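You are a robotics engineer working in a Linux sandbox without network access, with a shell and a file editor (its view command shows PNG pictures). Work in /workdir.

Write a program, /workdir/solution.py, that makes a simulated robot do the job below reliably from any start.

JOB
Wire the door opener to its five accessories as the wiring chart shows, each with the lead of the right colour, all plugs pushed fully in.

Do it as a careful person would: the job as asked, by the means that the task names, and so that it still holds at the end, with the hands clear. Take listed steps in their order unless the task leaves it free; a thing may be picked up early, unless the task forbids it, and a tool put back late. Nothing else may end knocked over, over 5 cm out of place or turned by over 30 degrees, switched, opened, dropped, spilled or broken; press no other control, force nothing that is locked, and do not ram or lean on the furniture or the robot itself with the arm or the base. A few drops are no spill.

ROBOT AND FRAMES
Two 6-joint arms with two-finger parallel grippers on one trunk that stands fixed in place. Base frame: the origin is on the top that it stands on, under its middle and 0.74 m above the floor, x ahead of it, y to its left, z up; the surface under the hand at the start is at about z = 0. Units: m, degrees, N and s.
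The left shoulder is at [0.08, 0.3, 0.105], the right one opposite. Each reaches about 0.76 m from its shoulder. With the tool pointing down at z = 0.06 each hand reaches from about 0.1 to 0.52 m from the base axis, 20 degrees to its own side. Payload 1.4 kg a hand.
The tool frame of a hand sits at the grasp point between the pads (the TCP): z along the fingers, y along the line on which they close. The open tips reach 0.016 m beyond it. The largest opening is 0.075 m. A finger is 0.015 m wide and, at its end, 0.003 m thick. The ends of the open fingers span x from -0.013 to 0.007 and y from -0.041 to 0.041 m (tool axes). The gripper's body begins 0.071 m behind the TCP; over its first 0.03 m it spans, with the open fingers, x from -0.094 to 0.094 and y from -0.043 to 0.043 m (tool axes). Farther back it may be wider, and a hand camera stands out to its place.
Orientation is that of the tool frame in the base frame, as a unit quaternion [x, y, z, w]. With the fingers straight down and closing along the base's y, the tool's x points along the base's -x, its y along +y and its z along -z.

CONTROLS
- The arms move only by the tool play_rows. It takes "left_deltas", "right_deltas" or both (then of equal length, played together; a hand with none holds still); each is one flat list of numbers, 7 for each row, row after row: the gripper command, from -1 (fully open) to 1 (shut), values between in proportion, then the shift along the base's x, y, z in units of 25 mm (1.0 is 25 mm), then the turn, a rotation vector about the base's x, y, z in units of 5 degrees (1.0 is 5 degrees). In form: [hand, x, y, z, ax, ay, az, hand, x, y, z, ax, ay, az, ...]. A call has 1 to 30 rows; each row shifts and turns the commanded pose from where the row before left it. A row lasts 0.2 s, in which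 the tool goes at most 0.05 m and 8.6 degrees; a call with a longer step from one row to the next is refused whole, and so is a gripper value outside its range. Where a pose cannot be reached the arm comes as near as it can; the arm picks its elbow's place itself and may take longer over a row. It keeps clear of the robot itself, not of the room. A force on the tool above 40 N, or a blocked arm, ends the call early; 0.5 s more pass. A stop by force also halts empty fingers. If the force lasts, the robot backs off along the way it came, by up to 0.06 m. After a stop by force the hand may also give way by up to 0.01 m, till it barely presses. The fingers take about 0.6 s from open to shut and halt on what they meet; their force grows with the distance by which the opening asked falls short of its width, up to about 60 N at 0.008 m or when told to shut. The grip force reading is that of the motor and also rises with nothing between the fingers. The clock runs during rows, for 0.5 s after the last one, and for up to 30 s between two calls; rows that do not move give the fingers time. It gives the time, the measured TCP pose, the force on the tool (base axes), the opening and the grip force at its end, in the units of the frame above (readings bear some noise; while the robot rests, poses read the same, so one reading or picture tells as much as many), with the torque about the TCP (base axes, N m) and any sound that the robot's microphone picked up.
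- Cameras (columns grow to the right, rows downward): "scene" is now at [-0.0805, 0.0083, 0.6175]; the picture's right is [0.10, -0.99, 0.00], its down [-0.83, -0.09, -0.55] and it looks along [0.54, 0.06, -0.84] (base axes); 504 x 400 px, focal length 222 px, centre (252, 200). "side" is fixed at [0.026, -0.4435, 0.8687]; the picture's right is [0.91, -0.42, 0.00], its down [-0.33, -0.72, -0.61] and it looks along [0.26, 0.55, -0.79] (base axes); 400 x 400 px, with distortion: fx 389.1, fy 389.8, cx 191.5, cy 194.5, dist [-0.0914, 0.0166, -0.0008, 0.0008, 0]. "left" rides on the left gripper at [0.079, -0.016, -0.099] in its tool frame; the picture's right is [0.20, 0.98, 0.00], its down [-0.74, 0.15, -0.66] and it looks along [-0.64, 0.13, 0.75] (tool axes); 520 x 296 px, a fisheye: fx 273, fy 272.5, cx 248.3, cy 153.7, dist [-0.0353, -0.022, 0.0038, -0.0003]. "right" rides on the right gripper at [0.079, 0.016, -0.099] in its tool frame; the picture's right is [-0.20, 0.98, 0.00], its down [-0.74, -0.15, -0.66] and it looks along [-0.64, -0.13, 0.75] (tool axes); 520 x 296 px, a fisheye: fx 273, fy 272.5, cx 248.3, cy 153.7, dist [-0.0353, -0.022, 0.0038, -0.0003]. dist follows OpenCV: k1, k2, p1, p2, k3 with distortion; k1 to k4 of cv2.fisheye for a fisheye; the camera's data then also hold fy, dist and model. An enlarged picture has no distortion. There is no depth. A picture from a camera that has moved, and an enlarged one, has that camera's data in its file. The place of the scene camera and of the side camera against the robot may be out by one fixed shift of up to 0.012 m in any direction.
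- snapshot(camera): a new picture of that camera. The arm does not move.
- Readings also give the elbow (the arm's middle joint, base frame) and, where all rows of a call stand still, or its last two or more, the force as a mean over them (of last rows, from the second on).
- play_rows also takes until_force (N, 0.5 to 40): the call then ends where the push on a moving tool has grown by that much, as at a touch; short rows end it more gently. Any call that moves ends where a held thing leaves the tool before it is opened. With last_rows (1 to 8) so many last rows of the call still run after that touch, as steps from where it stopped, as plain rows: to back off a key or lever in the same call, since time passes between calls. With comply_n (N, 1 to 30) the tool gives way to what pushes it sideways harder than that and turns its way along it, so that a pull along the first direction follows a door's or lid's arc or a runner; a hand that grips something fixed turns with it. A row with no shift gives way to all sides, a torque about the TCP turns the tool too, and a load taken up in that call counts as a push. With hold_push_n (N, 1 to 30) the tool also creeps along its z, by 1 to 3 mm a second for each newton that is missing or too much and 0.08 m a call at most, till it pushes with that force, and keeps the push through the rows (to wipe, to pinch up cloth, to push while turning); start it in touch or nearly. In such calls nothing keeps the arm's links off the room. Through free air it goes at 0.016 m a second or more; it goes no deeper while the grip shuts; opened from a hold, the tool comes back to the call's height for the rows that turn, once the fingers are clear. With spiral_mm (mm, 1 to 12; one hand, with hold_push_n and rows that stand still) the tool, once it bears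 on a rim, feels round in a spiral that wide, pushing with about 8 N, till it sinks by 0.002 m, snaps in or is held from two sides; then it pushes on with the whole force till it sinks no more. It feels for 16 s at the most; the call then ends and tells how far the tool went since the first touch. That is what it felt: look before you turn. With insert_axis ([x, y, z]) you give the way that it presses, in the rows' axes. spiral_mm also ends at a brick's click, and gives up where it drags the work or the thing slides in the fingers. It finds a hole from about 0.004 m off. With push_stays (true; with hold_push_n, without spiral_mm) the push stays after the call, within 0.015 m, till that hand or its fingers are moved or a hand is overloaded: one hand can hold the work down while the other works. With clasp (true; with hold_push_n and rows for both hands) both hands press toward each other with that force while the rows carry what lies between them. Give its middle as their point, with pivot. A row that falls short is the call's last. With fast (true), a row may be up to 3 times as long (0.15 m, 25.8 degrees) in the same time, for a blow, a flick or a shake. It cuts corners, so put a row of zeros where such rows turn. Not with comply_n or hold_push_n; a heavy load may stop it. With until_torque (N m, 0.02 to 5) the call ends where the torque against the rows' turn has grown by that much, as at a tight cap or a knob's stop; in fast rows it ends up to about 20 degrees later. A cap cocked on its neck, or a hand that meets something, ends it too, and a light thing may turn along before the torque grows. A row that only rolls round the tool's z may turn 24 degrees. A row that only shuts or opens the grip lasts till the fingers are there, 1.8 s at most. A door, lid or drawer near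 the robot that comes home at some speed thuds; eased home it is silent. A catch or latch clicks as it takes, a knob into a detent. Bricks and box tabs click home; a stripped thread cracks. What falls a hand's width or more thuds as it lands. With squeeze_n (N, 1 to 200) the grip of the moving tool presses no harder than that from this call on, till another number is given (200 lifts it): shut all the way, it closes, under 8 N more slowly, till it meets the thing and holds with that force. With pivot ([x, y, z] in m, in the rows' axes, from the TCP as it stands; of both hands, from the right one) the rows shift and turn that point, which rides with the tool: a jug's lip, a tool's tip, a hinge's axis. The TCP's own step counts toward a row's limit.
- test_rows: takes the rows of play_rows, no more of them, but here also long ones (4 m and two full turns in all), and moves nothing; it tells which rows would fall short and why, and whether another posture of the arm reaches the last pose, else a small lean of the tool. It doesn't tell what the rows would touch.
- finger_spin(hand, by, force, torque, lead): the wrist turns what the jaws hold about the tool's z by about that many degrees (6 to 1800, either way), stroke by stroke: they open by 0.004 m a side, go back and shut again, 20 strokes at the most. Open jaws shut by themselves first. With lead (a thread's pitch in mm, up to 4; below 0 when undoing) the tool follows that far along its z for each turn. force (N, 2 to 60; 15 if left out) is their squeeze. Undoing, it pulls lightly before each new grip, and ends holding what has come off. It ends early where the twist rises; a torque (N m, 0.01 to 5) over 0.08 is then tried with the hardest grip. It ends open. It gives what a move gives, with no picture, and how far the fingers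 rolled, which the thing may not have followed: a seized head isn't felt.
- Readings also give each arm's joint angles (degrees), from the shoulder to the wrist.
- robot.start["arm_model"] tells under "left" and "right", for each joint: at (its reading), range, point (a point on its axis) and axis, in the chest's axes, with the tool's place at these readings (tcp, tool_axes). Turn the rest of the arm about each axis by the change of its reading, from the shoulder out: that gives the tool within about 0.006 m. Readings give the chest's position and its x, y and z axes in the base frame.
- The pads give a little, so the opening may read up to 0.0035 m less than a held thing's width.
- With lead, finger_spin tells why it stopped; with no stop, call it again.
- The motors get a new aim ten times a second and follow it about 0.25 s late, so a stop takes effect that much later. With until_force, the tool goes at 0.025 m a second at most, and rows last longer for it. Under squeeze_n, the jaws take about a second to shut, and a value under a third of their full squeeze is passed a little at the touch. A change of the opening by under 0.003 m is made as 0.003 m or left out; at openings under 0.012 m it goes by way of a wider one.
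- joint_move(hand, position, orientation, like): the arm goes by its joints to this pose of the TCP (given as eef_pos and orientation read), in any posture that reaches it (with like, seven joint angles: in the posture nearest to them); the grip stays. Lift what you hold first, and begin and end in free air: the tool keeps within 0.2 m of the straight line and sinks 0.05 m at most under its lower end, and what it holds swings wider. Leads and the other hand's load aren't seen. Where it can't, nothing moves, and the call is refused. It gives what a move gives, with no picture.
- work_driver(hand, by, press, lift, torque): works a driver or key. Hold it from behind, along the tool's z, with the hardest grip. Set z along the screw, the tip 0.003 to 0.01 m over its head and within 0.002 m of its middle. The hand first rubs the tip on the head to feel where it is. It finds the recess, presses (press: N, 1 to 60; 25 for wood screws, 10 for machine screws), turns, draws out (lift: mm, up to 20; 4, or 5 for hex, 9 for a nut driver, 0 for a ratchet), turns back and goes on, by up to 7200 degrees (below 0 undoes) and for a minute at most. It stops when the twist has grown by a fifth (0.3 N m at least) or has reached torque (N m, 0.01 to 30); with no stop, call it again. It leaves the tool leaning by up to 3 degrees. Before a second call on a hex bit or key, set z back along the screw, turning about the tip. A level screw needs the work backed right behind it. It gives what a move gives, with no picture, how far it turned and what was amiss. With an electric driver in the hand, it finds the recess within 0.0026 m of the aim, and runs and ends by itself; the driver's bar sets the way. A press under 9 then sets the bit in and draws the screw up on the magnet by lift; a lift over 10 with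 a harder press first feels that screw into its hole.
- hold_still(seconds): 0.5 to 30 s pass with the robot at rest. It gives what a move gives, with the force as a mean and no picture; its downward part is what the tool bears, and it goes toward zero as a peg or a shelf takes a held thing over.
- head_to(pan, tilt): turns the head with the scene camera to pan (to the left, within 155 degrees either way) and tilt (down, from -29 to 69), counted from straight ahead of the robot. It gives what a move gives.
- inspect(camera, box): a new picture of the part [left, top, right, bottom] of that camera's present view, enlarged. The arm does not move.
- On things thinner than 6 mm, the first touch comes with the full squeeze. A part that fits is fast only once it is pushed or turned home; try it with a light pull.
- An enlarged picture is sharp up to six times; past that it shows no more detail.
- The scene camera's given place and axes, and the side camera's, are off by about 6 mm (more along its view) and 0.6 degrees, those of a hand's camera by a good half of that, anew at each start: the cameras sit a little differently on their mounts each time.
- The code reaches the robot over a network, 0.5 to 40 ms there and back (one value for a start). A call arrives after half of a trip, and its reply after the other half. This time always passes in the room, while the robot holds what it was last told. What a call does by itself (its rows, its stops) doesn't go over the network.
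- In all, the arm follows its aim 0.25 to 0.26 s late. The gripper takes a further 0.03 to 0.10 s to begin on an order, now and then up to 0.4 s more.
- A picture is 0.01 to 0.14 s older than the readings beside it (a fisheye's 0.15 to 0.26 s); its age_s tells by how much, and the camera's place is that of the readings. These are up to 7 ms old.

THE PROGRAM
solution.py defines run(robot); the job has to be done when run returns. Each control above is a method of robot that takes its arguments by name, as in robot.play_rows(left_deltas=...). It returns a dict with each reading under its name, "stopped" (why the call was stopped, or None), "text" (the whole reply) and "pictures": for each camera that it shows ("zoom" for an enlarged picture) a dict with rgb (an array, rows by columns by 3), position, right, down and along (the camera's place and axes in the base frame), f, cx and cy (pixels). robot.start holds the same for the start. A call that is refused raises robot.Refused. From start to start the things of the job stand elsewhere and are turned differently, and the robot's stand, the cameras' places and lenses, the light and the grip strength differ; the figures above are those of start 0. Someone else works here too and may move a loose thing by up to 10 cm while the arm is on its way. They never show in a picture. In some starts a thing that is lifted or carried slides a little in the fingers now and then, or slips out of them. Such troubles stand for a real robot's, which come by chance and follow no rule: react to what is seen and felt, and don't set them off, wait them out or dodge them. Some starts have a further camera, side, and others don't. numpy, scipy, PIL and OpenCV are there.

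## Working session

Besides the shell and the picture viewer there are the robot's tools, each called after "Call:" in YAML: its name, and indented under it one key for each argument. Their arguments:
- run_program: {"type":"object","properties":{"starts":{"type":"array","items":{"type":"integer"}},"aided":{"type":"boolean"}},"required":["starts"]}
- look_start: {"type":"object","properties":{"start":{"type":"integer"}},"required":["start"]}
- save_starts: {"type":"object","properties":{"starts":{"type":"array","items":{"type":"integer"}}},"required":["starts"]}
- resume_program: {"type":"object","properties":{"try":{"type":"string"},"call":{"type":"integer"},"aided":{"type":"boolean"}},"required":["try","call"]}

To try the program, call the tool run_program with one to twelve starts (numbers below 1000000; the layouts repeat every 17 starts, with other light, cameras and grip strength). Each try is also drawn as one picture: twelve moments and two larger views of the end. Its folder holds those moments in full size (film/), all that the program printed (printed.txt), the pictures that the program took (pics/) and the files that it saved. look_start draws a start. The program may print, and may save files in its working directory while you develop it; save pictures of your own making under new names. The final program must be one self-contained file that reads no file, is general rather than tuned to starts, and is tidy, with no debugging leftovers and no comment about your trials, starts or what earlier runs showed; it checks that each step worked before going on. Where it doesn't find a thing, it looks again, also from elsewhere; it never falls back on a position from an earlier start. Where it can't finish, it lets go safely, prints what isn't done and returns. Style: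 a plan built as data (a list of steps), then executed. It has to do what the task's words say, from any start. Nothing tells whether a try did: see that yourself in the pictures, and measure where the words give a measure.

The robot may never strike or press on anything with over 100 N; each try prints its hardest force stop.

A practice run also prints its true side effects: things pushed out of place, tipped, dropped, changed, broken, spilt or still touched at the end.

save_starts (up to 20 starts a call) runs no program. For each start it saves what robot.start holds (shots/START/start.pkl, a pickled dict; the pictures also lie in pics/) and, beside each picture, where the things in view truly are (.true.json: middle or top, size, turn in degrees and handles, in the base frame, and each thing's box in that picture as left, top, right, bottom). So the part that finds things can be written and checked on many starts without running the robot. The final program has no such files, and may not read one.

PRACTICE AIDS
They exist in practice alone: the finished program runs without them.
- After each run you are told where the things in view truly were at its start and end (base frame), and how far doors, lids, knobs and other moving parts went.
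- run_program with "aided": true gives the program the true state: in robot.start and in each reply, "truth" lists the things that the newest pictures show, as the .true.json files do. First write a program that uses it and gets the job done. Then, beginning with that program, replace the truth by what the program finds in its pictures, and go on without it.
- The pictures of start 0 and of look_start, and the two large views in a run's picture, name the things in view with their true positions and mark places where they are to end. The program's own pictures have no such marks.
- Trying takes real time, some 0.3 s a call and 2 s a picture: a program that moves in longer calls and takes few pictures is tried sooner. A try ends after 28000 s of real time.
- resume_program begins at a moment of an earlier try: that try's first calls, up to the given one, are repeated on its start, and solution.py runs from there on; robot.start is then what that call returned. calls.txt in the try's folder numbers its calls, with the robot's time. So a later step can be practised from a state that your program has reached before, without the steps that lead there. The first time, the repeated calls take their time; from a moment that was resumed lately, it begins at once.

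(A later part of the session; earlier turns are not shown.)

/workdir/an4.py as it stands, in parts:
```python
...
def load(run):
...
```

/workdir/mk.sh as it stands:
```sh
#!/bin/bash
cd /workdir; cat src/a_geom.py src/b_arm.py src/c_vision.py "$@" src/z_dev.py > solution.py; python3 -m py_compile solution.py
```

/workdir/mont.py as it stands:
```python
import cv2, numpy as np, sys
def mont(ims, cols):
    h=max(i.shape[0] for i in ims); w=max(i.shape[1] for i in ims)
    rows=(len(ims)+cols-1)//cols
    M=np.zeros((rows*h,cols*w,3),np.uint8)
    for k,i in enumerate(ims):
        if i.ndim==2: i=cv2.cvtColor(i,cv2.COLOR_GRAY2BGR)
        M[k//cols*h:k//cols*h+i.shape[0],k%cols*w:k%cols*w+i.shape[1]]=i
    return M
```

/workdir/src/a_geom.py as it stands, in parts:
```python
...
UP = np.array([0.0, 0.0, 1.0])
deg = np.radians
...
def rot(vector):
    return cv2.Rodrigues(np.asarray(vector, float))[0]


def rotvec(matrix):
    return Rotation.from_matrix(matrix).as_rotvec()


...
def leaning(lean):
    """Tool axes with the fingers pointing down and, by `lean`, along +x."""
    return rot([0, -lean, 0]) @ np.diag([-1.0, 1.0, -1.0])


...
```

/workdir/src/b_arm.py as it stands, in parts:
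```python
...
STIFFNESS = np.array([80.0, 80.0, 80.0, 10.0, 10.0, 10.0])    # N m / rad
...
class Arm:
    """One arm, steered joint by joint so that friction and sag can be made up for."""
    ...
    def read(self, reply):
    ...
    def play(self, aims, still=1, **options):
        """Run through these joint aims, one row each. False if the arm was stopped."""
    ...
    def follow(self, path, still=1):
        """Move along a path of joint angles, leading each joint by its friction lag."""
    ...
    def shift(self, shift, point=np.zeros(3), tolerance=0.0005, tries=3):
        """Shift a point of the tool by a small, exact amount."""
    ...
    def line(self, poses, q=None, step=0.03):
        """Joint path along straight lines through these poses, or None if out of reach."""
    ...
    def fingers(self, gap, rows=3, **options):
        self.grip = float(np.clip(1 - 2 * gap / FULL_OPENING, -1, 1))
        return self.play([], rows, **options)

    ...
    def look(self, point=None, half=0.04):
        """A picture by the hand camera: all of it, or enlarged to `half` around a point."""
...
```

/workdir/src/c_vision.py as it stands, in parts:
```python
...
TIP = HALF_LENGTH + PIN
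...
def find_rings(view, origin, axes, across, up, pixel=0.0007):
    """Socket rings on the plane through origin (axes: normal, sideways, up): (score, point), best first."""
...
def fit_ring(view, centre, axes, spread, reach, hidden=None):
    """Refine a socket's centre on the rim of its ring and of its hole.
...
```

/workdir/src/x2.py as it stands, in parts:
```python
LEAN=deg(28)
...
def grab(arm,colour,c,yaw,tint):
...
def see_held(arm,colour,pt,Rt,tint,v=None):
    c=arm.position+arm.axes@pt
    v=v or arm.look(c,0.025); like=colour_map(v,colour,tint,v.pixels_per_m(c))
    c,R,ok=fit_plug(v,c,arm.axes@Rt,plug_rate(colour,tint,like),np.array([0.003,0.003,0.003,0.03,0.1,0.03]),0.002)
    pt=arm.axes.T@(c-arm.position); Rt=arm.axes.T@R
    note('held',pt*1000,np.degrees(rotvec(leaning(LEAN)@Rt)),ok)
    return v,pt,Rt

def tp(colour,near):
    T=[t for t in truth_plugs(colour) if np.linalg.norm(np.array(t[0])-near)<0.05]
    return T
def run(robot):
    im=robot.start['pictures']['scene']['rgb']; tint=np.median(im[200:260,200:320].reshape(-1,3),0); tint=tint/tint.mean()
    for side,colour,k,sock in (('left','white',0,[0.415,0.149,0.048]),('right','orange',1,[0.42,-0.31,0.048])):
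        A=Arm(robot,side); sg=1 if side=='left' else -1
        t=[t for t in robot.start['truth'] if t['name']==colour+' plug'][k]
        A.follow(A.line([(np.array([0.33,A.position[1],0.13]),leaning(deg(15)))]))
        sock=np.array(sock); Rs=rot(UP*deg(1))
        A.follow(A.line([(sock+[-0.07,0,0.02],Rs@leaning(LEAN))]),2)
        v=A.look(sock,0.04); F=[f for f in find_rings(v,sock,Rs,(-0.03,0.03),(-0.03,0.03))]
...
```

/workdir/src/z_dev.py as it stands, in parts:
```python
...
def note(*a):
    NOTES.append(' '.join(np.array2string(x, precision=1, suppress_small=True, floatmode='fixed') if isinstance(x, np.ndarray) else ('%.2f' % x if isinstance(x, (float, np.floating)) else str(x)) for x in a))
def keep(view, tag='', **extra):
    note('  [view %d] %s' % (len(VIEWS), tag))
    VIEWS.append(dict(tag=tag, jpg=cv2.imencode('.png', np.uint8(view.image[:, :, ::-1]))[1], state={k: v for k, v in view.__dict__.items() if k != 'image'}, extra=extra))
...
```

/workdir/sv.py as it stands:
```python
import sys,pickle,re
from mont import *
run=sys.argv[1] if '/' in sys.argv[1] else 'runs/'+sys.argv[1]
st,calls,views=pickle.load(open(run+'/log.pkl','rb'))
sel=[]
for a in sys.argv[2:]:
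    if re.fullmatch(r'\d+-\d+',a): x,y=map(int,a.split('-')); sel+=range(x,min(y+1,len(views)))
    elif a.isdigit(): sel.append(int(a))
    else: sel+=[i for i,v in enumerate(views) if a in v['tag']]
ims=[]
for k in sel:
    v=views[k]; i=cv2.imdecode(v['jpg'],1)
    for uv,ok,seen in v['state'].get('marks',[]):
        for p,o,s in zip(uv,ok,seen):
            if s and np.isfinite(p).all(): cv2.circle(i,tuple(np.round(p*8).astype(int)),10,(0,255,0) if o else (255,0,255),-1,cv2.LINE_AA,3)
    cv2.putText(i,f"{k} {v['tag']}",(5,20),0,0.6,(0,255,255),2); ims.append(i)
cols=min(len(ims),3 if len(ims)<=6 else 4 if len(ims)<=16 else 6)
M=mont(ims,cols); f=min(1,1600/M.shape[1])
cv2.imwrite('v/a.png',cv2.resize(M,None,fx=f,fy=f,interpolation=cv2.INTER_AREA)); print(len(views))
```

View /workdir/runs/009_start0/film.png

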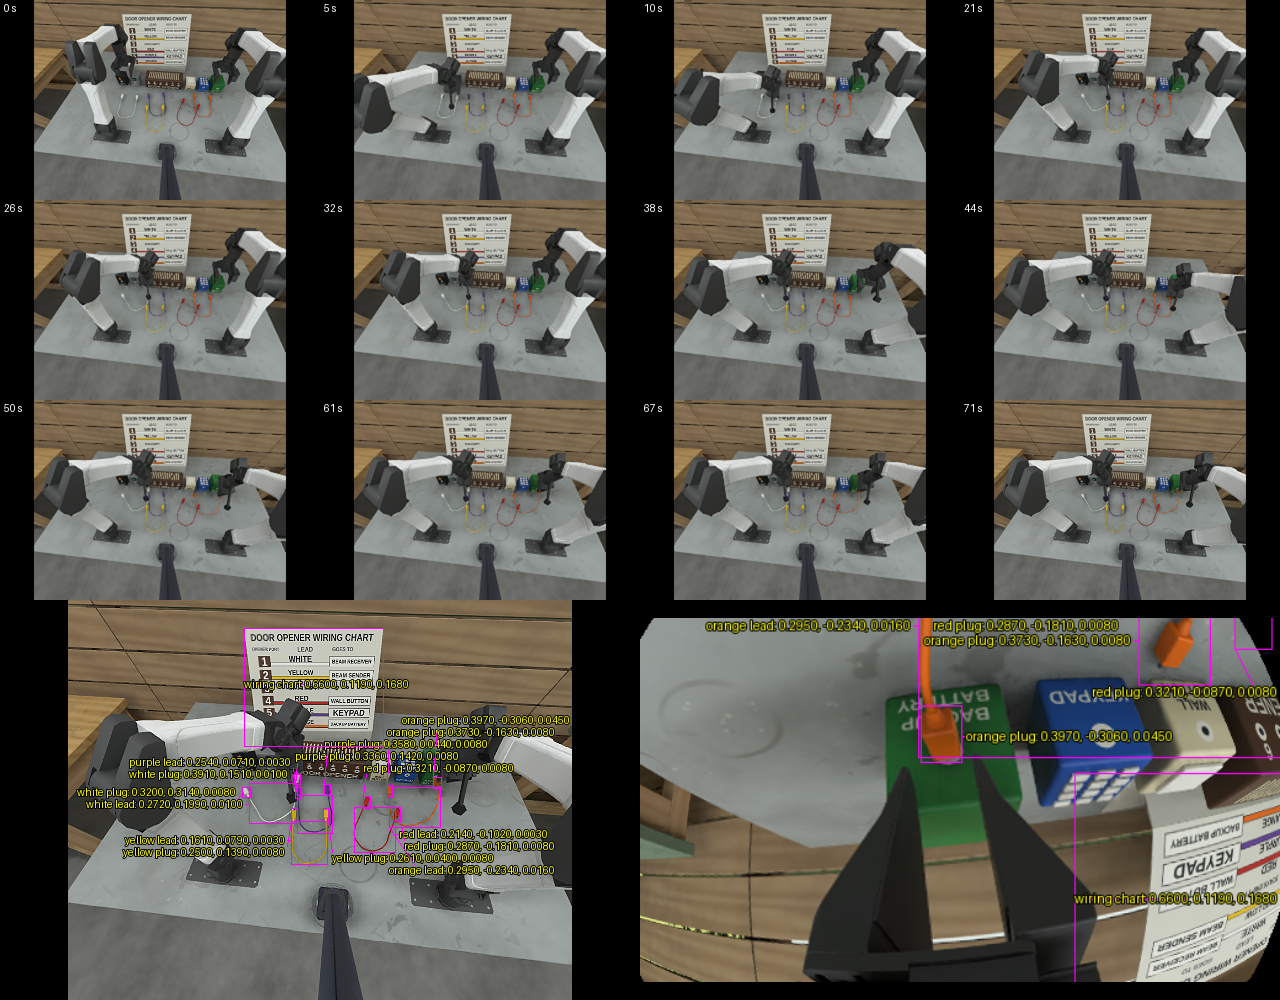

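```bash
cd /workdir && python3 - <<'E'
s=open('src/x2.py').read()
i=s.index('def run(robot)')
head=s[:i]
body='''
OFF=np.array([189,95,0,-40,-80,-120,-160,-200,-280,-365,-457])/1000
def run(robot):
    im=robot.start['pictures']['scene']['rgb']; tint=np.median(im[200:260,200:320].reshape(-1,3),0); tint=tint/tint.mean()
    Rs=np.eye(3); S=[np.array([0.416,0.149+o,0.046]) for o in OFF]
    arms={s:Arm(robot,s) for s in ('left','right')}
    for side,ys in (('left',(0.2,0.1)),('right',(-0.08,-0.18))):
        A=arms[side]
        A.follow(A.line([(np.array([0.33,A.position[1],0.13]),leaning(deg(15)))]))
        for y in ys:
            A.follow(A.line([(np.array([0.33,y,0.085]),leaning(LEAN))]),2)
            for k,s in enumerate(S):
                if abs(s[1]-y)<0.15:
                    v=A.look(s,0.02); F=find_rings(v,s,Rs,(-0.02,0.02),(-0.02,0.02))
                    if F:
                        c,ok=fit_ring(v,F[0][1],Rs,(0.005,0.03),0.002); note('ring',k,F[0][0],c*1000,ok); keep(v,'cal %s %d'%(y,k),c=c)
        A.follow(A.line([(np.array([0.33,0.3*np.sign(y),0.13]),leaning(deg(15)))]))
    for side,colour,k,si,Fs in (('right','orange',1,10,(3,6,9,12,15,18)),('right','orange',0,7,(3,6,9,12,15,18,20)),('left','white',1,1,(3,6,9)),('left','white',0,2,(3,6,9,12,15,18,21,23))):
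        A=arms[side]; sg=1 if side=='left' else -1
        t=[t for t in robot.start['truth'] if t['name']==colour+' plug'][k]
        sock=S[si]
        A.follow(A.line([(sock+[-0.07,0,0.02],Rs@leaning(LEAN))]),2)
        v=A.look(sock,0.04); F=[f for f in find_rings(v,sock,Rs,(-0.02,0.02),(-0.03,0.03))]
        global RING_RADIUS
        RING_RADIUS=0.0082 if 2<=si<=7 else 0.008
        sock,ok=fit_ring(v,F[0][1],Rs,(0.005,0.02),0.002); note('ring',F[0][0],sock*1000,ok); keep(v,'ring')
        pt,Rt=grab(A,colour,np.array(t['centre']),deg(t['yaw']+90),tint)
        v,pt,Rt=see_held(A,colour,pt,Rt,tint); keep(v,'held')
        Rtool=Rs@Rt.T; tip=pt+Rt[:,0]*TIP
        A.follow(A.line([(sock-Rs[:,0]*0.025-Rs[:,1]*sg*0.005-UP*0.005-Rtool@tip,Rtool)]),2)
        v=A.look(sock,0.025); F=find_rings(v,sock,Rs,(-0.015,0.015),(-0.015,0.015))
        if F: sock=F[0][1]
        sock,ok=fit_ring(v,sock,Rs,(0.005,0.02),0.003); note('ring',sock*1000,ok); keep(v,'ring')
        for d in (0.012,0.004):
            A.shift(sock-Rs[:,0]*d-A.position-A.axes@tip,tip)
            v=A.look(A.position+A.axes@pt+Rs[:,0]*0.015,0.025)
            sock,ok=fit_ring(v,sock,Rs,(0.003,0.0005),0.002); note('ring',sock*1000,ok); keep(v,'near'); note(tp(colour,sock))
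        def rep(tag):
            note(tag,'tip',Rs.T@(A.position+A.axes@tip-sock)*1000,'rot',np.degrees(rotvec(A.axes@Rtool.T)),'F',A.force,'gap',A.gap*1000,tp(colour,sock))
        rep('start')
        for d in (0.001,-0.002,-0.005):
            A.shift(sock-Rs[:,0]*d-A.position-A.axes@tip,tip,tries=1); rep('d=%.0f'%(d*1000))
        v=A.look(sock-Rs[:,0]*0.015,0.025); keep(v,'touch')
        base=A.aim.copy()
        for F in Fs:
            J=A.jacobian; lever=J[:3]+np.cross(J[3:].T,A.axes@tip).T
            aim=base+lever.T@(Rs[:,0]*F)/STIFFNESS
            ok=A.play([aim],2); rep('F=%d'%F)
            if not ok: break
        A.play(np.linspace(A.aim,A.q,5)[1:],2); rep('relaxed')
        A.play([A.q],2); rep('relaxed')
        v=A.look(sock-Rs[:,0]*0.015,0.025); keep(v,'relaxed')
        q=A.aim.copy(); A.play([q+deg([0,0,0,3,0,0])],2); rep('tug'); A.play([q],2); rep('back')
        A.fingers(0.026); rep('open')
        A.shift(UP*0.03-Rs[:,0]*0.02,tries=1); rep('away')
        v=A.look(sock-Rs[:,0]*0.015,0.025); keep(v,'away')
        yaw=rot(UP*deg(-80*sg))
        A.follow(A.line([(A.position+UP*0.05,A.axes),(sock+[0.006,-sg*0.03,0.09],yaw@leaning(deg(8)))]),2)
        v=A.look(sock-Rs[:,0]*0.012,0.025); keep(v,'sideview')
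        A.follow(A.line([(np.array([0.33,sock[1],0.13]),leaning(deg(15)))]))
'''
open('src/x3.py','w').write(head+body)
E
./mk.sh src/x3.py
```

```text
(no output)
```

Call:
run_program:
  starts: [0]
  aided: true

```text
start 0: the program ran to its end; ended at 95 s after 113 calls; force stops 0; side effects: none; picture: runs/010_start0/film.png
truly, at the start (base frame, m): yellow lead middle [0.161, 0.079, 0.003]; yellow plug middle [0.261, 0.04, 0.008], turned -83.0 degrees; yellow plug middle [0.25, 0.139, 0.008], turned -83.0 degrees; white lead middle [0.222, 0.265, 0.003]; white plug middle [0.319, 0.217, 0.008], turned -89.0 degrees; white plug middle [0.316, 0.317, 0.008], turned -89.0 degrees; red lead middle [0.215, -0.102, 0.003]; red plug middle [0.321, -0.087, 0.008], turned -110.0 degrees; red plug middle [0.287, -0.181, 0.008], turned -110.0 degrees; purple lead middle [0.254, 0.071, 0.003]; purple plug middle [0.336, 0.142, 0.008], turned -77.0 degrees; purple plug middle [0.358, 0.044, 0.008], turned -77.0 degrees; orange lead middle [0.275, -0.207, 0.003]; orange plug middle [0.373, -0.163, 0.008], turned -94.0 degrees; orange plug middle [0.366, -0.263, 0.008], turned -94.0 degrees; wiring chart middle [0.66, 0.119, 0.168], turned -85.0 degrees
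truly, at the end (base frame, m): yellow lead middle [0.161, 0.079, 0.003]; yellow plug middle [0.261, 0.04, 0.008], turned -83.0 degrees; yellow plug middle [0.25, 0.139, 0.008], turned -83.0 degrees; white lead middle [0.222, 0.265, 0.003]; white plug middle [0.319, 0.217, 0.008], turned -89.0 degrees; white plug middle [0.316, 0.317, 0.008], turned -89.0 degrees; red lead middle [0.217, -0.1, 0.003]; red plug middle [0.321, -0.087, 0.008], turned -110.0 degrees; red plug middle [0.294, -0.17, 0.008], turned -106.0 degrees; purple lead middle [0.254, 0.071, 0.003]; purple plug middle [0.336, 0.142, 0.008], turned -77.0 degrees; purple plug middle [0.358, 0.044, 0.008], turned -77.0 degrees; orange lead middle [0.303, -0.129, 0.014]; orange plug middle [0.396, -0.05, 0.045], turned -91.0 degrees; orange plug middle [0.372, -0.253, 0.008], turned -132.0 degrees; wiring chart middle [0.66, 0.119, 0.168], turned -85.0 degrees
Traceback (most recent call last):
  File "solution.py", line 635, in run
    _run(rec)
    ~~~~^^^^^
  File "solution.py", line 605, in run
    A.follow(A.line([(A.position+UP*0.05,A.axes),(sock+[0.006,-sg*0.03,0.09],yaw@leaning(deg(8)))]),2)
    ~~~~~~~~^^^^^^^^^^^^^^^^^^^^^^^^^^^^^^^^^^^^^^^^^^^^^^^^^^^^^^^^^^^^^^^^^^^^^^^^^^^^^^^^^^^^^^^^^^
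  File "solution.py", line 200, in follow
    for q in path:
             ^^^^
TypeError: 'NoneType' object is not iterable
```

```bash
cd /workdir && cat runs/010_start0/notes.txt | grep -v "shift left\|\[view\|track" | cut -c1-170; python3 sv.py 010_start0 relaxed away sideview
```

```text
ring 0 0.92 [418.5 335.7  48.5] 0.86
ring 1 0.93 [416.1 240.4  48.9] 0.86
ring 3 0.95 [409.2 106.5  50.5] 0.81
ring 4 0.96 [408.3  66.7  50.3] 0.94
ring 1 0.95 [414.9 239.5  46.1] 0.86
ring 2 0.94 [411.9 143.2  47.9] 0.85
ring 3 0.96 [409.7 103.2  49.0] 0.88
ring 4 0.96 [409.7  63.4  49.2] 0.93
ring 5 0.88 [409.1  23.5  49.6] 0.69
ring 6 0.95 [406.4 -15.4  51.0] 0.81
ring 4 0.95 [420.6  72.4  54.5] 0.92
ring 5 0.95 [417.5  31.7  53.2] 0.86
ring 7 0.96 [412.5 -48.3  50.8] 0.88
ring 8 0.96 [ 407.2 -126.9   48.9] 0.86
ring 9 0.96 [ 402.6 -209.1   46.7] 0.82
ring 7 0.96 [418.5 -49.6  53.7] 0.86
ring 9 0.97 [ 409.8 -214.2   50.1] 0.88
ring 10 0.97 [ 406.3 -302.7   47.4] 0.85
ring 0.95 [ 417.6 -309.1   52.5] 0.93
plug orange 0.79 [ 368.4 -262.8    8.5] [ 1.9  2.2 -6.8] 0.92
force [5.2 0.5 0.9]
in tool [-3.4 -0.4 13.5]
gap 14.10 [6.2 0.4 0.6]
held [-2.8 -2.0 12.4] [-0.4 -1.0 -0.1] 0.48
ring [ 410.8 -307.8   48.8] 0.64
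ring [ 411.5 -307.9   50.7] 0.38
[([0.374, -0.306, 0.048], 2.0, 91)]
ring [ 411.8 -306.5   51.0] 0.44
[([0.381, -0.306, 0.048], 2.0, 91)]
start tip [-4.2 -0.8 -0.7] rot [ 0.2 -0.1 -0.3] F [-5.7  0.0 -2.8] gap 14.10 [([0.381, -0.306, 0.048], 2.0, 91)]
d=1 tip [-2.3 -0.4 -1.4] rot [ 0.2  0.1 -0.2] F [-6.2  0.2 -2.5] gap 14.10 [([0.383, -0.306, 0.048], 2.0, 91)]
d=-2 tip [ 3.1 -0.5  1.2] rot [ 0.2 -0.3 -0.2] F [-5.9  0.1 -1.7] gap 14.10 [([0.388, -0.306, 0.05], 2.0, 91)]
d=-5 tip [ 4.2 -0.3 -0.0] rot [ 0.2 -0.1 -0.1] F [-6.4  0.4 -1.3] gap 14.10 [([0.389, -0.306, 0.049], 2.0, 91)]
F=3 tip [ 6.9 -0.4  1.5] rot [ 0.3 -0.6 -0.2] F [-7.9 -0.2 -1.2] gap 14.10 [([0.391, -0.306, 0.05], 2.0, 91)]
F=6 tip [ 7.6 -0.8  1.9] rot [ 0.3 -0.7 -0.2] F [-11.7   0.5  -1.9] gap 14.10 [([0.391, -0.306, 0.05], 2.0, 91)]
F=9 tip [ 8.1 -0.4  2.5] rot [ 0.3 -0.9  0.0] F [-12.9   0.6  -1.2] gap 14.10 [([0.391, -0.306, 0.05], 2.0, 91)]
F=12 tip [8.8 0.1 2.7] rot [ 0.2 -1.0  0.1] F [-15.4  -0.1  -1.0] gap 14.10 [([0.391, -0.306, 0.05], 2.0, 91)]
F=15 tip [9.6 0.2 3.3] rot [ 0.2 -1.2  0.0] F [-17.3  -0.4  -2.5] gap 14.10 [([0.391, -0.306, 0.05], 2.0, 91)]
F=18 tip [10.4  0.3  3.8] rot [ 0.3 -1.3  0.1] F [-22.5  -0.1  -3.3] gap 14.10 [([0.391, -0.306, 0.05], 2.0, 91)]
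relaxed tip [ 6.2 -0.2  1.4] rot [ 0.1 -0.3  0.1] F [-1.4 -0.6 -0.7] gap 14.10 [([0.391, -0.306, 0.05], 2.0, 91)]
relaxed tip [ 6.1 -0.5  1.3] rot [ 0.1 -0.3  0.0] F [-0.8  0.8  0.4] gap 14.10 [([0.391, -0.306, 0.05], 2.0, 91)]
tug tip [-4.5 -0.4 -2.9] rot [ 0.2  2.1 -0.0] F [-0.7  0.2 -1.3] gap 14.10 [([0.381, -0.306, 0.047], 2.0, 89)]
back tip [ 2.0 -0.1 -0.6] rot [0.1 0.7 0.1] F [-0.9 -1.2  0.7] gap 14.10 [([0.387, -0.306, 0.049], 2.0, 90)]
open tip [ 2.5 -0.2 -0.4] rot [0.1 0.5 0.1] F [-1.0 -0.8  0.7] gap 26.00 []
away tip [-15.9  -1.6  33.1] rot [-0.0 -6.1 -0.1] F [4.8 0.4 2.3] gap 26.00 []
ring 0.96 [416.0 -48.9  48.8] 0.97
plug orange 0.80 [ 376.5 -160.4    8.7] [ 2.5  0.5 -3.2] 0.92
force [3.6 4.3 1.3]
in tool [-4.0 -0.3 14.5]
gap 14.10 [3.1 3.1 0.6]
held [-4.8 -2.0 14.3] [-0.9  0.5 -0.2] 0.62
ring [413.5 -48.9  47.7] 0.94
ring [413.7 -49.6  48.5] 0.46
[([0.377, -0.05, 0.046], 1.0, 92)]
ring [414.4 -48.0  49.7] 0.11
[([0.384, -0.052, 0.044], 0.0, 92)]
start tip [-6.0 -1.5 -3.4] rot [ 0.4 -0.6 -2.4] F [-0.1 -0.2  2.4] gap 14.10 [([0.384, -0.052, 0.044], 0.0, 92)]
d=1 tip [ 0.2 -0.7 -0.4] rot [ 0.7 -1.0 -2.8] F [-5.8 -5.1 -1.5] gap 14.10 [([0.389, -0.049, 0.046], -1.0, 92)]
d=-2 tip [ 1.5 -1.1 -0.1] rot [ 0.8 -1.0 -3.0] F [-4.3 -4.5 -1.7] gap 14.10 [([0.391, -0.05, 0.047], -1.0, 92)]
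d=-5 tip [ 3.1 -1.0 -2.0] rot [ 0.6 -0.6 -3.1] F [-6.1 -5.7 -3.5] gap 14.10 [([0.392, -0.05, 0.045], -1.0, 90)]
F=3 tip [ 3.9 -1.5 -1.5] rot [ 0.6 -0.8 -3.3] F [-8.4 -4.6 -3.3] gap 14.10 [([0.392, -0.05, 0.045], -1.0, 90)]
F=6 tip [ 5.5 -1.6 -1.2] rot [ 0.6 -1.0 -3.4] F [-10.2  -5.0  -3.8] gap 14.10 [([0.393, -0.05, 0.045], -1.0, 90)]
F=9 tip [ 7.0 -1.8 -0.6] rot [ 0.8 -1.2 -3.6] F [-12.2  -3.6  -2.7] gap 14.10 [([0.394, -0.05, 0.045], -1.0, 91)]
F=12 tip [ 8.3 -2.3 -0.4] rot [ 0.7 -1.4 -3.7] F [-15.3  -5.6  -2.3] gap 14.10 [([0.394, -0.05, 0.045], -1.0, 91)]
F=15 tip [ 9.6 -2.5  0.0] rot [ 0.7 -1.7 -3.8] F [-17.4  -6.1  -3.9] gap 14.10 [([0.395, -0.05, 0.045], -1.0, 91)]
F=18 tip [10.9 -2.9  0.5] rot [ 0.8 -1.9 -4.0] F [-17.8  -3.5  -1.3] gap 14.10 [([0.395, -0.05, 0.045], -1.0, 91)]
F=20 tip [11.8 -3.0  0.7] rot [ 0.8 -2.1 -4.1] F [-22.5  -5.8  -3.7] gap 14.10 [([0.396, -0.05, 0.045], -1.0, 91)]
relaxed tip [ 7.1 -1.2 -1.7] rot [ 0.7 -1.1 -3.4] F [-2.4  1.0  0.1] gap 14.10 [([0.396, -0.05, 0.045], -1.0, 91)]
relaxed tip [ 6.8 -0.9 -1.7] rot [ 0.7 -1.1 -3.4] F [-0.8  0.9  0.8] gap 14.10 [([0.396, -0.05, 0.045], -1.0, 91)]
tug tip [ 6.4 -1.0 -1.8] rot [ 0.7 -1.0 -3.3] F [ 0.0  0.1 -0.5] gap 14.10 [([0.396, -0.05, 0.045], -1.0, 91)]
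back tip [ 6.6 -0.7 -1.5] rot [ 0.7 -1.1 -3.3] F [0.8 1.6 1.3] gap 14.10 [([0.396, -0.05, 0.045], -1.0, 91)]
open tip [ 6.6 -0.7 -1.5] rot [ 0.7 -1.1 -3.3] F [0.9 1.5 1.3] gap 26.00 [([0.396, -0.05, 0.045], -1.0, 91)]
away tip [-11.7  -1.1  28.2] rot [ 3.1 -3.5 -1.7] F [5.6 4.8 1.0] gap 26.00 [([0.396, -0.05, 0.045], -1.0, 91)]
Traceback (most recent call last):
  File "solution.py", line 635, in run
    _run(rec)
    ~~~~^^^^^
  File "solution.py", line 605, in run
    A.follow(A.line([(A.position+UP*0.05,A.axes),(sock+[0.006,-sg*0.03,0.09],yaw@leaning(deg(8)))]),2)
    ~~~~~~~~^^^^^^^^^^^^^^^^^^^^^^^^^^^^^^^^^^^^^^^^^^^^^^^^^^^^^^^^^^^^^^^^^^^^^^^^^^^^^^^^^^^^^^^^^^
  File "solution.py", line 200, in follow
    for q in path:
             ^^^^
TypeError: 'NoneType' object is not iterable

41
```

View /workdir/v/a.png

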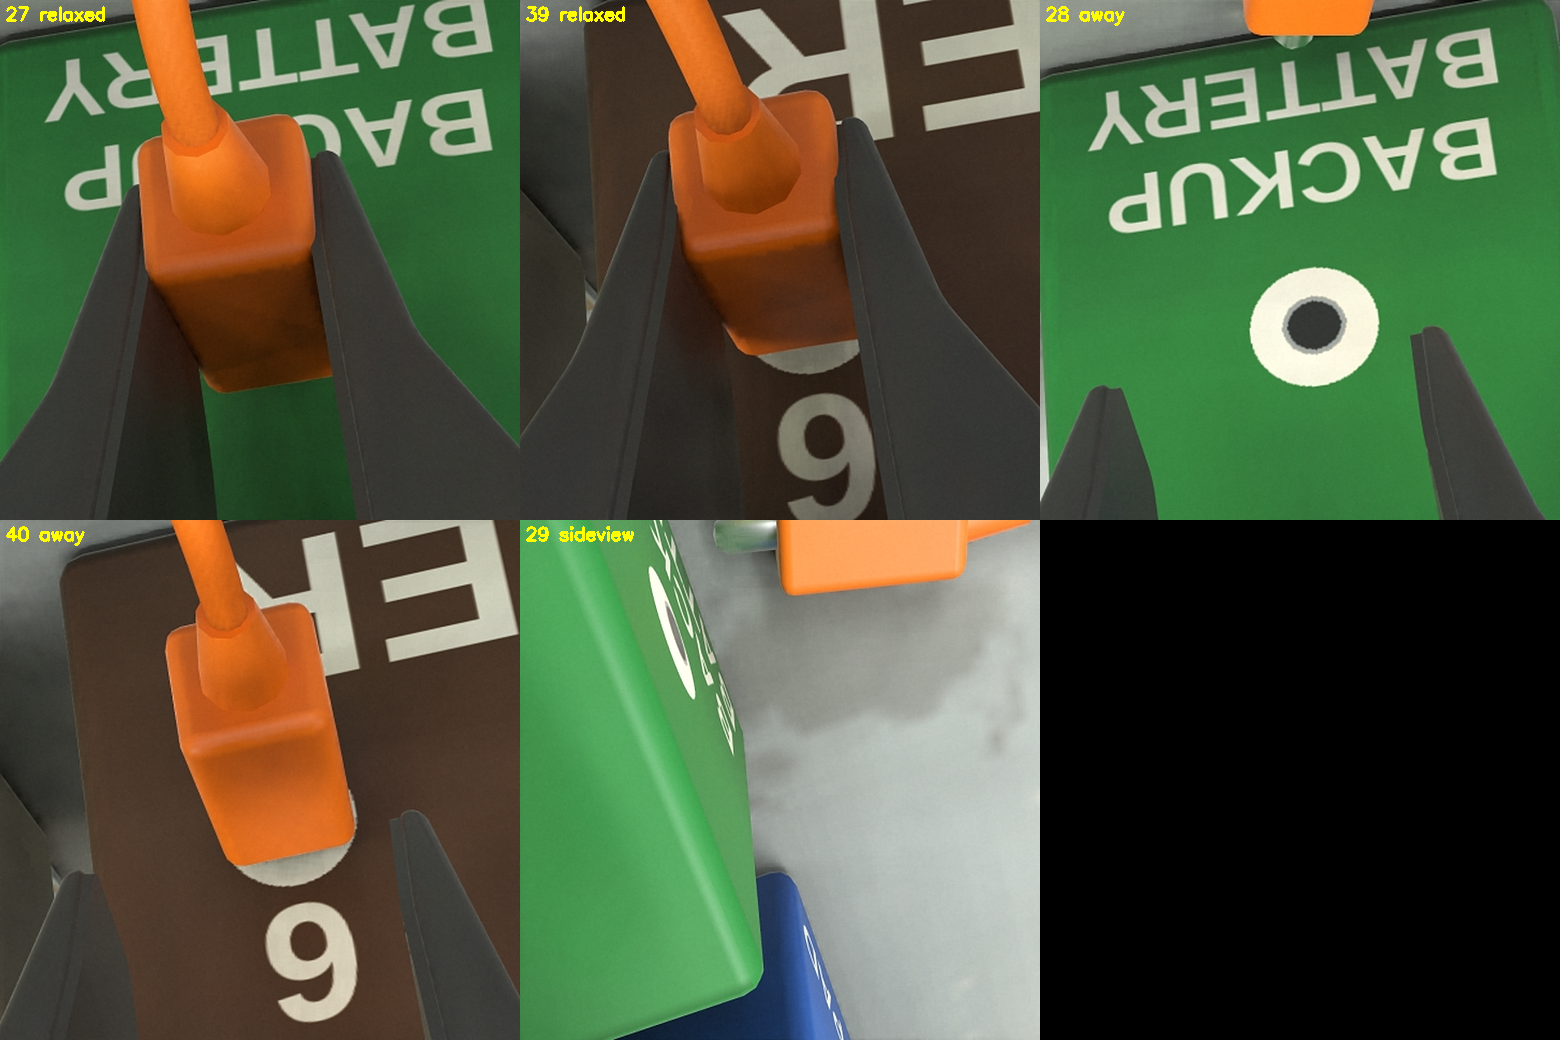

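```bash
cd /workdir && tail -12 runs/010_start0/calls.txt; cat > src/x4.py <<'E'
def run(robot):
    import pickle
    st,calls,views=pickle.load(open('/workdir/runs/010_start0/log.pkl','rb'))
    now=robot.start; robot.start=st
    A=Arm(robot,'right'); A.read(now); A.aim=A.q.copy(); A.grip=1.0
    tip=np.array([-0.0048,-0.002,0.0143])+np.array([-0.883,0,0.469])*TIP
    p0=A.position+A.axes@tip
    def rep(tag):
        T=[(t['centre'],t['yaw']+90,t['tilt']) for t in REC.last.get('truth',[]) if t['name']=='orange plug' and t['centre'][2]>0.03]
        note(tag,'tip',(A.position+A.axes@tip-p0)*1000,'lag',np.degrees(A.aim-A.q),'F',np.array(A.reply.get('right_mean force',A.force)),T)
    keep(A.look(p0-[0.015,0,0],0.025),'start')
    for F,rows in (([10,0,0],2),([20,0,0],2),([20,0,0],10),([20,0,0],20),([24,0,-6],3),([27,0,-12],3),([30,0,-17],3),([30,0,-17],15)):
        J=A.jacobian; lever=J[:3]+np.cross(J[3:].T,A.axes@tip).T
        ok=A.play([A.q+lever.T@np.array(F)/STIFFNESS],rows); rep(str(F))
        keep(A.look(p0-[0.015,0,0],0.025),str(F))
        if not ok: break
    A.play(np.linspace(A.aim,A.q,5)[1:],2); A.play([A.q],2); rep('relaxed')
    A.fingers(0.026); rep('open')
    A.shift(np.array([-0.02,0,0.03]),tries=1); keep(A.look(p0-[0.015,0,0],0.025),'away'); rep('away')
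    for yaw in (70,60,50):
        path=A.line([(A.position+UP*0.05,A.axes),(np.array([0.416,-0.05,0.135])+rot(UP*deg(yaw))@[0.03,0.0,0],rot(UP*deg(yaw))@leaning(deg(10)))])
        if path: break
    A.follow(path,2); keep(A.look(np.array([0.405,-0.05,0.045]),0.025),'side %d'%yaw)
E
./mk.sh src/x4.py
```

```text
102 83.6 s play_rows
103 84.7 s play_rows
104 85.8 s play_rows
105 86.9 s play_rows
106 88.6 s play_rows
107 89.8 s play_rows
108 89.8 s inspect
109 90.9 s play_rows
110 92.0 s play_rows
111 93.3 s play_rows
112 95.0 s play_rows
113 95.0 s inspect
```

Call:
resume_program:
  try: "010_start0"
  call: 110
  aided: true

```text
start 0: the program ran to its end; ended at 104 s after 12 calls; force stops 0; side effects: none; picture: runs/011_start0/film.png
truly, at the start (base frame, m): yellow lead middle [0.161, 0.079, 0.003]; yellow plug middle [0.261, 0.04, 0.008], turned -83.0 degrees; yellow plug middle [0.25, 0.139, 0.008], turned -83.0 degrees; white lead middle [0.222, 0.265, 0.003]; white plug middle [0.319, 0.217, 0.008], turned -89.0 degrees; white plug middle [0.316, 0.317, 0.008], turned -89.0 degrees; red lead middle [0.215, -0.102, 0.003]; red plug middle [0.321, -0.087, 0.008], turned -110.0 degrees; red plug middle [0.287, -0.181, 0.008], turned -110.0 degrees; purple lead middle [0.254, 0.071, 0.003]; purple plug middle [0.336, 0.142, 0.008], turned -77.0 degrees; purple plug middle [0.358, 0.044, 0.008], turned -77.0 degrees; orange lead middle [0.275, -0.207, 0.003]; orange plug middle [0.373, -0.163, 0.008], turned -94.0 degrees; orange plug middle [0.366, -0.263, 0.008], turned -94.0 degrees; wiring chart middle [0.66, 0.119, 0.168], turned -85.0 degrees
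truly, at the end (base frame, m): yellow lead middle [0.161, 0.079, 0.003]; yellow plug middle [0.261, 0.04, 0.008], turned -83.0 degrees; yellow plug middle [0.25, 0.139, 0.008], turned -83.0 degrees; white lead middle [0.222, 0.265, 0.003]; white plug middle [0.319, 0.217, 0.008], turned -89.0 degrees; white plug middle [0.316, 0.317, 0.008], turned -89.0 degrees; red lead middle [0.217, -0.1, 0.003]; red plug middle [0.321, -0.087, 0.008], turned -110.0 degrees; red plug middle [0.294, -0.17, 0.008], turned -106.0 degrees; purple lead middle [0.254, 0.071, 0.003]; purple plug middle [0.336, 0.142, 0.008], turned -77.0 degrees; purple plug middle [0.358, 0.044, 0.008], turned -77.0 degrees; orange lead middle [0.303, -0.129, 0.014]; orange plug middle [0.396, -0.05, 0.045], turned -91.0 degrees; orange plug middle [0.372, -0.253, 0.008], turned -132.0 degrees; wiring chart middle [0.66, 0.119, 0.168], turned -85.0 degrees
Traceback (most recent call last):
  File "solution.py", line 555, in run
    _run(rec)
    ~~~~^^^^^
  File "solution.py", line 527, in run
    A.follow(path,2); keep(A.look(np.array([0.405,-0.05,0.045]),0.025),'side %d'%yaw)
    ~~~~~~~~^^^^^^^^
  File "solution.py", line 200, in follow
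    for q in path:
             ^^^^
TypeError: 'NoneType' object is not iterable
```

```bash
cd /workdir && R=$(ls -d runs/* | tail -1); echo $R; cat $R/notes.txt | grep -v "shift left\|\[view\|track" | cut -c1-200; python3 sv.py $R 0-12
```

```text
runs/011_start0
[10, 0, 0] tip [ 3.0 -1.2  1.0] lag [ -1.5  -0.3  -1.6 -10.0   5.9  -0.1] F [-9.7 -1.3 -0.3] [([0.396, -0.05, 0.045], -1.0, 91)]
[20, 0, 0] tip [ 5.8 -2.4  2.1] lag [ -3.4  -0.6  -3.2 -20.5  11.8  -0.1] F [-17.7   0.4  -0.4] [([0.396, -0.05, 0.045], -1.0, 91)]
STOP right stopped in row 11 (right hand): the arm was blocked; the commanded pose is now the measured one 
right_eef_pos: [0.3869, -0.0456, 0.0581]
right_orientation: [0.032, 0.966, 0.007, 0.258]
right_ft_force: [-0.9, 0.8, -2.3]
right_mean force: [-16.89, 1.7, 0.83]
right_torque:
[20, 0, 0] tip [ 1.6 -0.6  0.3] lag [0.0 0.0 0.0 0.0 0.0 0.0] F [-16.9   1.7   0.8] [([0.396, -0.05, 0.045], -1.0, 91)]
relaxed tip [ 0.9 -0.4 -0.1] lag [-0.0  0.0 -0.0 -0.0  0.0  0.0] F [-0.4  1.0  0.2] [([0.396, -0.05, 0.045], -1.0, 91)]
open tip [ 0.9 -0.5  0.0] lag [ 0.0  0.0 -0.0 -0.0 -0.0  0.0] F [0.7 1.7 0.2] [([0.396, -0.05, 0.045], -1.0, 91)]
away tip [-17.5  -2.8  29.8] lag [ 0.8 -1.0  0.6 -0.1 -0.1 -0.1] F [4.9 4.7 2.1] [([0.396, -0.05, 0.045], -1.0, 91)]
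Traceback (most recent call last):
  File "solution.py", line 555, in run
    _run(rec)
    ~~~~^^^^^
  File "solution.py", line 527, in run
    A.follow(path,2); keep(A.look(np.array([0.405,-0.05,0.045]),0.025),'side %d'%yaw)
    ~~~~~~~~^^^^^^^^
  File "solution.py", line 200, in follow
    for q in path:
             ^^^^
TypeError: 'NoneType' object is not iterable

5
```

```bash
cd /workdir && cat > src/x4.py <<'E'
def run(robot):
    import pickle
    st,calls,views=pickle.load(open('/workdir/runs/010_start0/log.pkl','rb'))
    now=robot.start; robot.start=st
    A=Arm(robot,'right'); A.read(now); A.aim=A.q.copy(); A.grip=1.0
    B=Arm(robot,'left'); B.read(now); B.aim=B.q.copy(); B.grip=-1.0
    path=B.line([(np.array([0.39,0.12,0.12]),rot(UP*deg(-85))@leaning(deg(10)))]); B.follow(path,2)
    def side(tag): keep(B.look(np.array([0.405,-0.05,0.045]),0.025),tag)
    tip=np.array([-0.0048,-0.002,0.0143])+np.array([-0.883,0,0.469])*TIP
    p0=A.position+A.axes@tip
    def rep(tag):
        T=[(t['centre'],t['yaw']+90,t['tilt']) for t in REC.last.get('truth',[]) if t['name']=='orange plug' and t['centre'][2]>0.03]
        note(tag,'tip',(A.position+A.axes@tip-p0)*1000,'lag',np.degrees(A.aim-A.q),'F',np.array(A.reply.get('right_mean force',A.force)),T)
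    side('start')
    for F,rows in (([10,0,0],2),([20,0,0],2),([24,0,0],2),([27,0,0],2),([30,0,-6],2),([33,0,-12],2),([36,0,-17],2)):
        J=A.jacobian; lever=J[:3]+np.cross(J[3:].T,A.axes@tip).T
        ok=A.play([A.q+lever.T@np.array(F)/STIFFNESS],rows); rep(str(F))
        side(str(F))
    A.play(np.linspace(A.aim,A.q,5)[1:],2); A.play([A.q],2); rep('relaxed')
    A.fingers(0.026); rep('open')
    A.shift(np.array([-0.02,0,0.03]),tries=1); keep(A.look(p0-[0.015,0,0],0.025),'away'); rep('away')
    A.shift(np.array([-0.04,-0.05,0.03]),tries=1); side('end')
E
./mk.sh src/x4.py
```

```text
(no output)
```

Call:
resume_program:
  try: "010_start0"
  call: 110
  aided: true

```text
start 0: the program ran to its end; ended at 117 s after 23 calls; force stops 0; side effects: none; picture: runs/012_start0/film.png
truly, at the start (base frame, m): yellow lead middle [0.161, 0.079, 0.003]; yellow plug middle [0.261, 0.04, 0.008], turned -83.0 degrees; yellow plug middle [0.25, 0.139, 0.008], turned -83.0 degrees; white lead middle [0.222, 0.265, 0.003]; white plug middle [0.319, 0.217, 0.008], turned -89.0 degrees; white plug middle [0.316, 0.317, 0.008], turned -89.0 degrees; red lead middle [0.215, -0.102, 0.003]; red plug middle [0.321, -0.087, 0.008], turned -110.0 degrees; red plug middle [0.287, -0.181, 0.008], turned -110.0 degrees; purple lead middle [0.254, 0.071, 0.003]; purple plug middle [0.336, 0.142, 0.008], turned -77.0 degrees; purple plug middle [0.358, 0.044, 0.008], turned -77.0 degrees; orange lead middle [0.275, -0.207, 0.003]; orange plug middle [0.373, -0.163, 0.008], turned -94.0 degrees; orange plug middle [0.366, -0.263, 0.008], turned -94.0 degrees; wiring chart middle [0.66, 0.119, 0.168], turned -85.0 degrees
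truly, at the end (base frame, m): yellow lead middle [0.161, 0.079, 0.003]; yellow plug middle [0.261, 0.04, 0.008], turned -83.0 degrees; yellow plug middle [0.25, 0.139, 0.008], turned -83.0 degrees; white lead middle [0.222, 0.265, 0.003]; white plug middle [0.319, 0.217, 0.008], turned -89.0 degrees; white plug middle [0.316, 0.317, 0.008], turned -89.0 degrees; red lead middle [0.217, -0.1, 0.003]; red plug middle [0.321, -0.087, 0.008], turned -110.0 degrees; red plug middle [0.294, -0.17, 0.008], turned -106.0 degrees; purple lead middle [0.254, 0.071, 0.003]; purple plug middle [0.336, 0.142, 0.008], turned -77.0 degrees; purple plug middle [0.358, 0.044, 0.008], turned -77.0 degrees; orange lead middle [0.305, -0.129, 0.014]; orange plug middle [0.4, -0.05, 0.045], turned -89.0 degrees; orange plug middle [0.372, -0.253, 0.008], turned -132.0 degrees; wiring chart middle [0.66, 0.119, 0.168], turned -85.0 degrees
```

```bash
cd /workdir && R=$(ls -d runs/* | tail -1); echo $R; cat $R/notes.txt | grep -v "shift left\|\[view\|track\|^right_" | cut -c1-200; python3 sv.py $R 0 2 4 7-9
```

```text
runs/012_start0
[10, 0, 0] tip [ 2.7 -1.2  0.9] lag [ -1.6  -0.3  -1.6 -10.0   5.9  -0.1] F [-7.3  1.6  0.7] [([0.396, -0.05, 0.045], -1.0, 91)]
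[20, 0, 0] tip [ 5.8 -2.7  2.3] lag [ -3.3  -0.6  -3.2 -20.5  11.8  -0.2] F [-17.4   0.3  -1.1] [([0.396, -0.05, 0.045], -1.0, 91)]
STOP right stopped in row 3 (right hand): the arm was blocked; the commanded pose is now the measured one 
[24, 0, 0] tip [ 2.8 -0.8  0.3] lag [0.0 0.0 0.0 0.0 0.0 0.0] F [-22.2   0.3  -1.1] [([0.397, -0.05, 0.045], -1.0, 91)]
   SOUND ['heard: snap']
STOP right stopped in row 7 (right hand): the arm was blocked; the commanded pose is now the measured one 
[27, 0, 0] tip [ 7.5 -1.1  1.4] lag [0.0 0.0 0.0 0.0 0.0 0.0] F [-25.4  -1.1  -1.4] [([0.4, -0.05, 0.045], -1.0, 91)]
[30, 0, -6] tip [12.1 -4.1  1.9] lag [ -4.9   0.8  -3.5 -27.5  15.7   0.0] F [-29.7  -1.4   4.5] [([0.4, -0.05, 0.045], -1.0, 91)]
STOP right stopped in row 3 (right hand): the arm was blocked; the commanded pose is now the measured one 
[33, 0, -12] tip [ 7.5 -1.4  0.5] lag [0.0 0.0 0.0 0.0 0.0 0.0] F [-33.3  -1.5  11.4] [([0.4, -0.05, 0.045], -1.0, 91)]
[36, 0, -17] tip [12.3 -5.0  0.3] lag [ -6.0   3.9  -2.0 -27.9  16.0   0.0] F [-34.3  -0.8  15.9] [([0.4, -0.05, 0.044], -1.0, 91)]
relaxed tip [ 5.6 -0.8  0.0] lag [-0.1  0.0  0.0 -0.0  0.0 -0.0] F [0.3 2.8 3.3] [([0.4, -0.05, 0.044], -1.0, 91)]
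open tip [ 7.3 -3.0  0.2] lag [ 0.3  0.0  0.0 -0.0  0.0 -0.0] F [0.0 0.9 1.3] [([0.4, -0.05, 0.044], -1.0, 92)]
away tip [-10.0  -4.5  30.2] lag [ 0.8 -1.2  0.9 -0.0 -0.1  0.0] F [4.5 4.1 1.1] [([0.4, -0.05, 0.045], 1.0, 91)]
10
```

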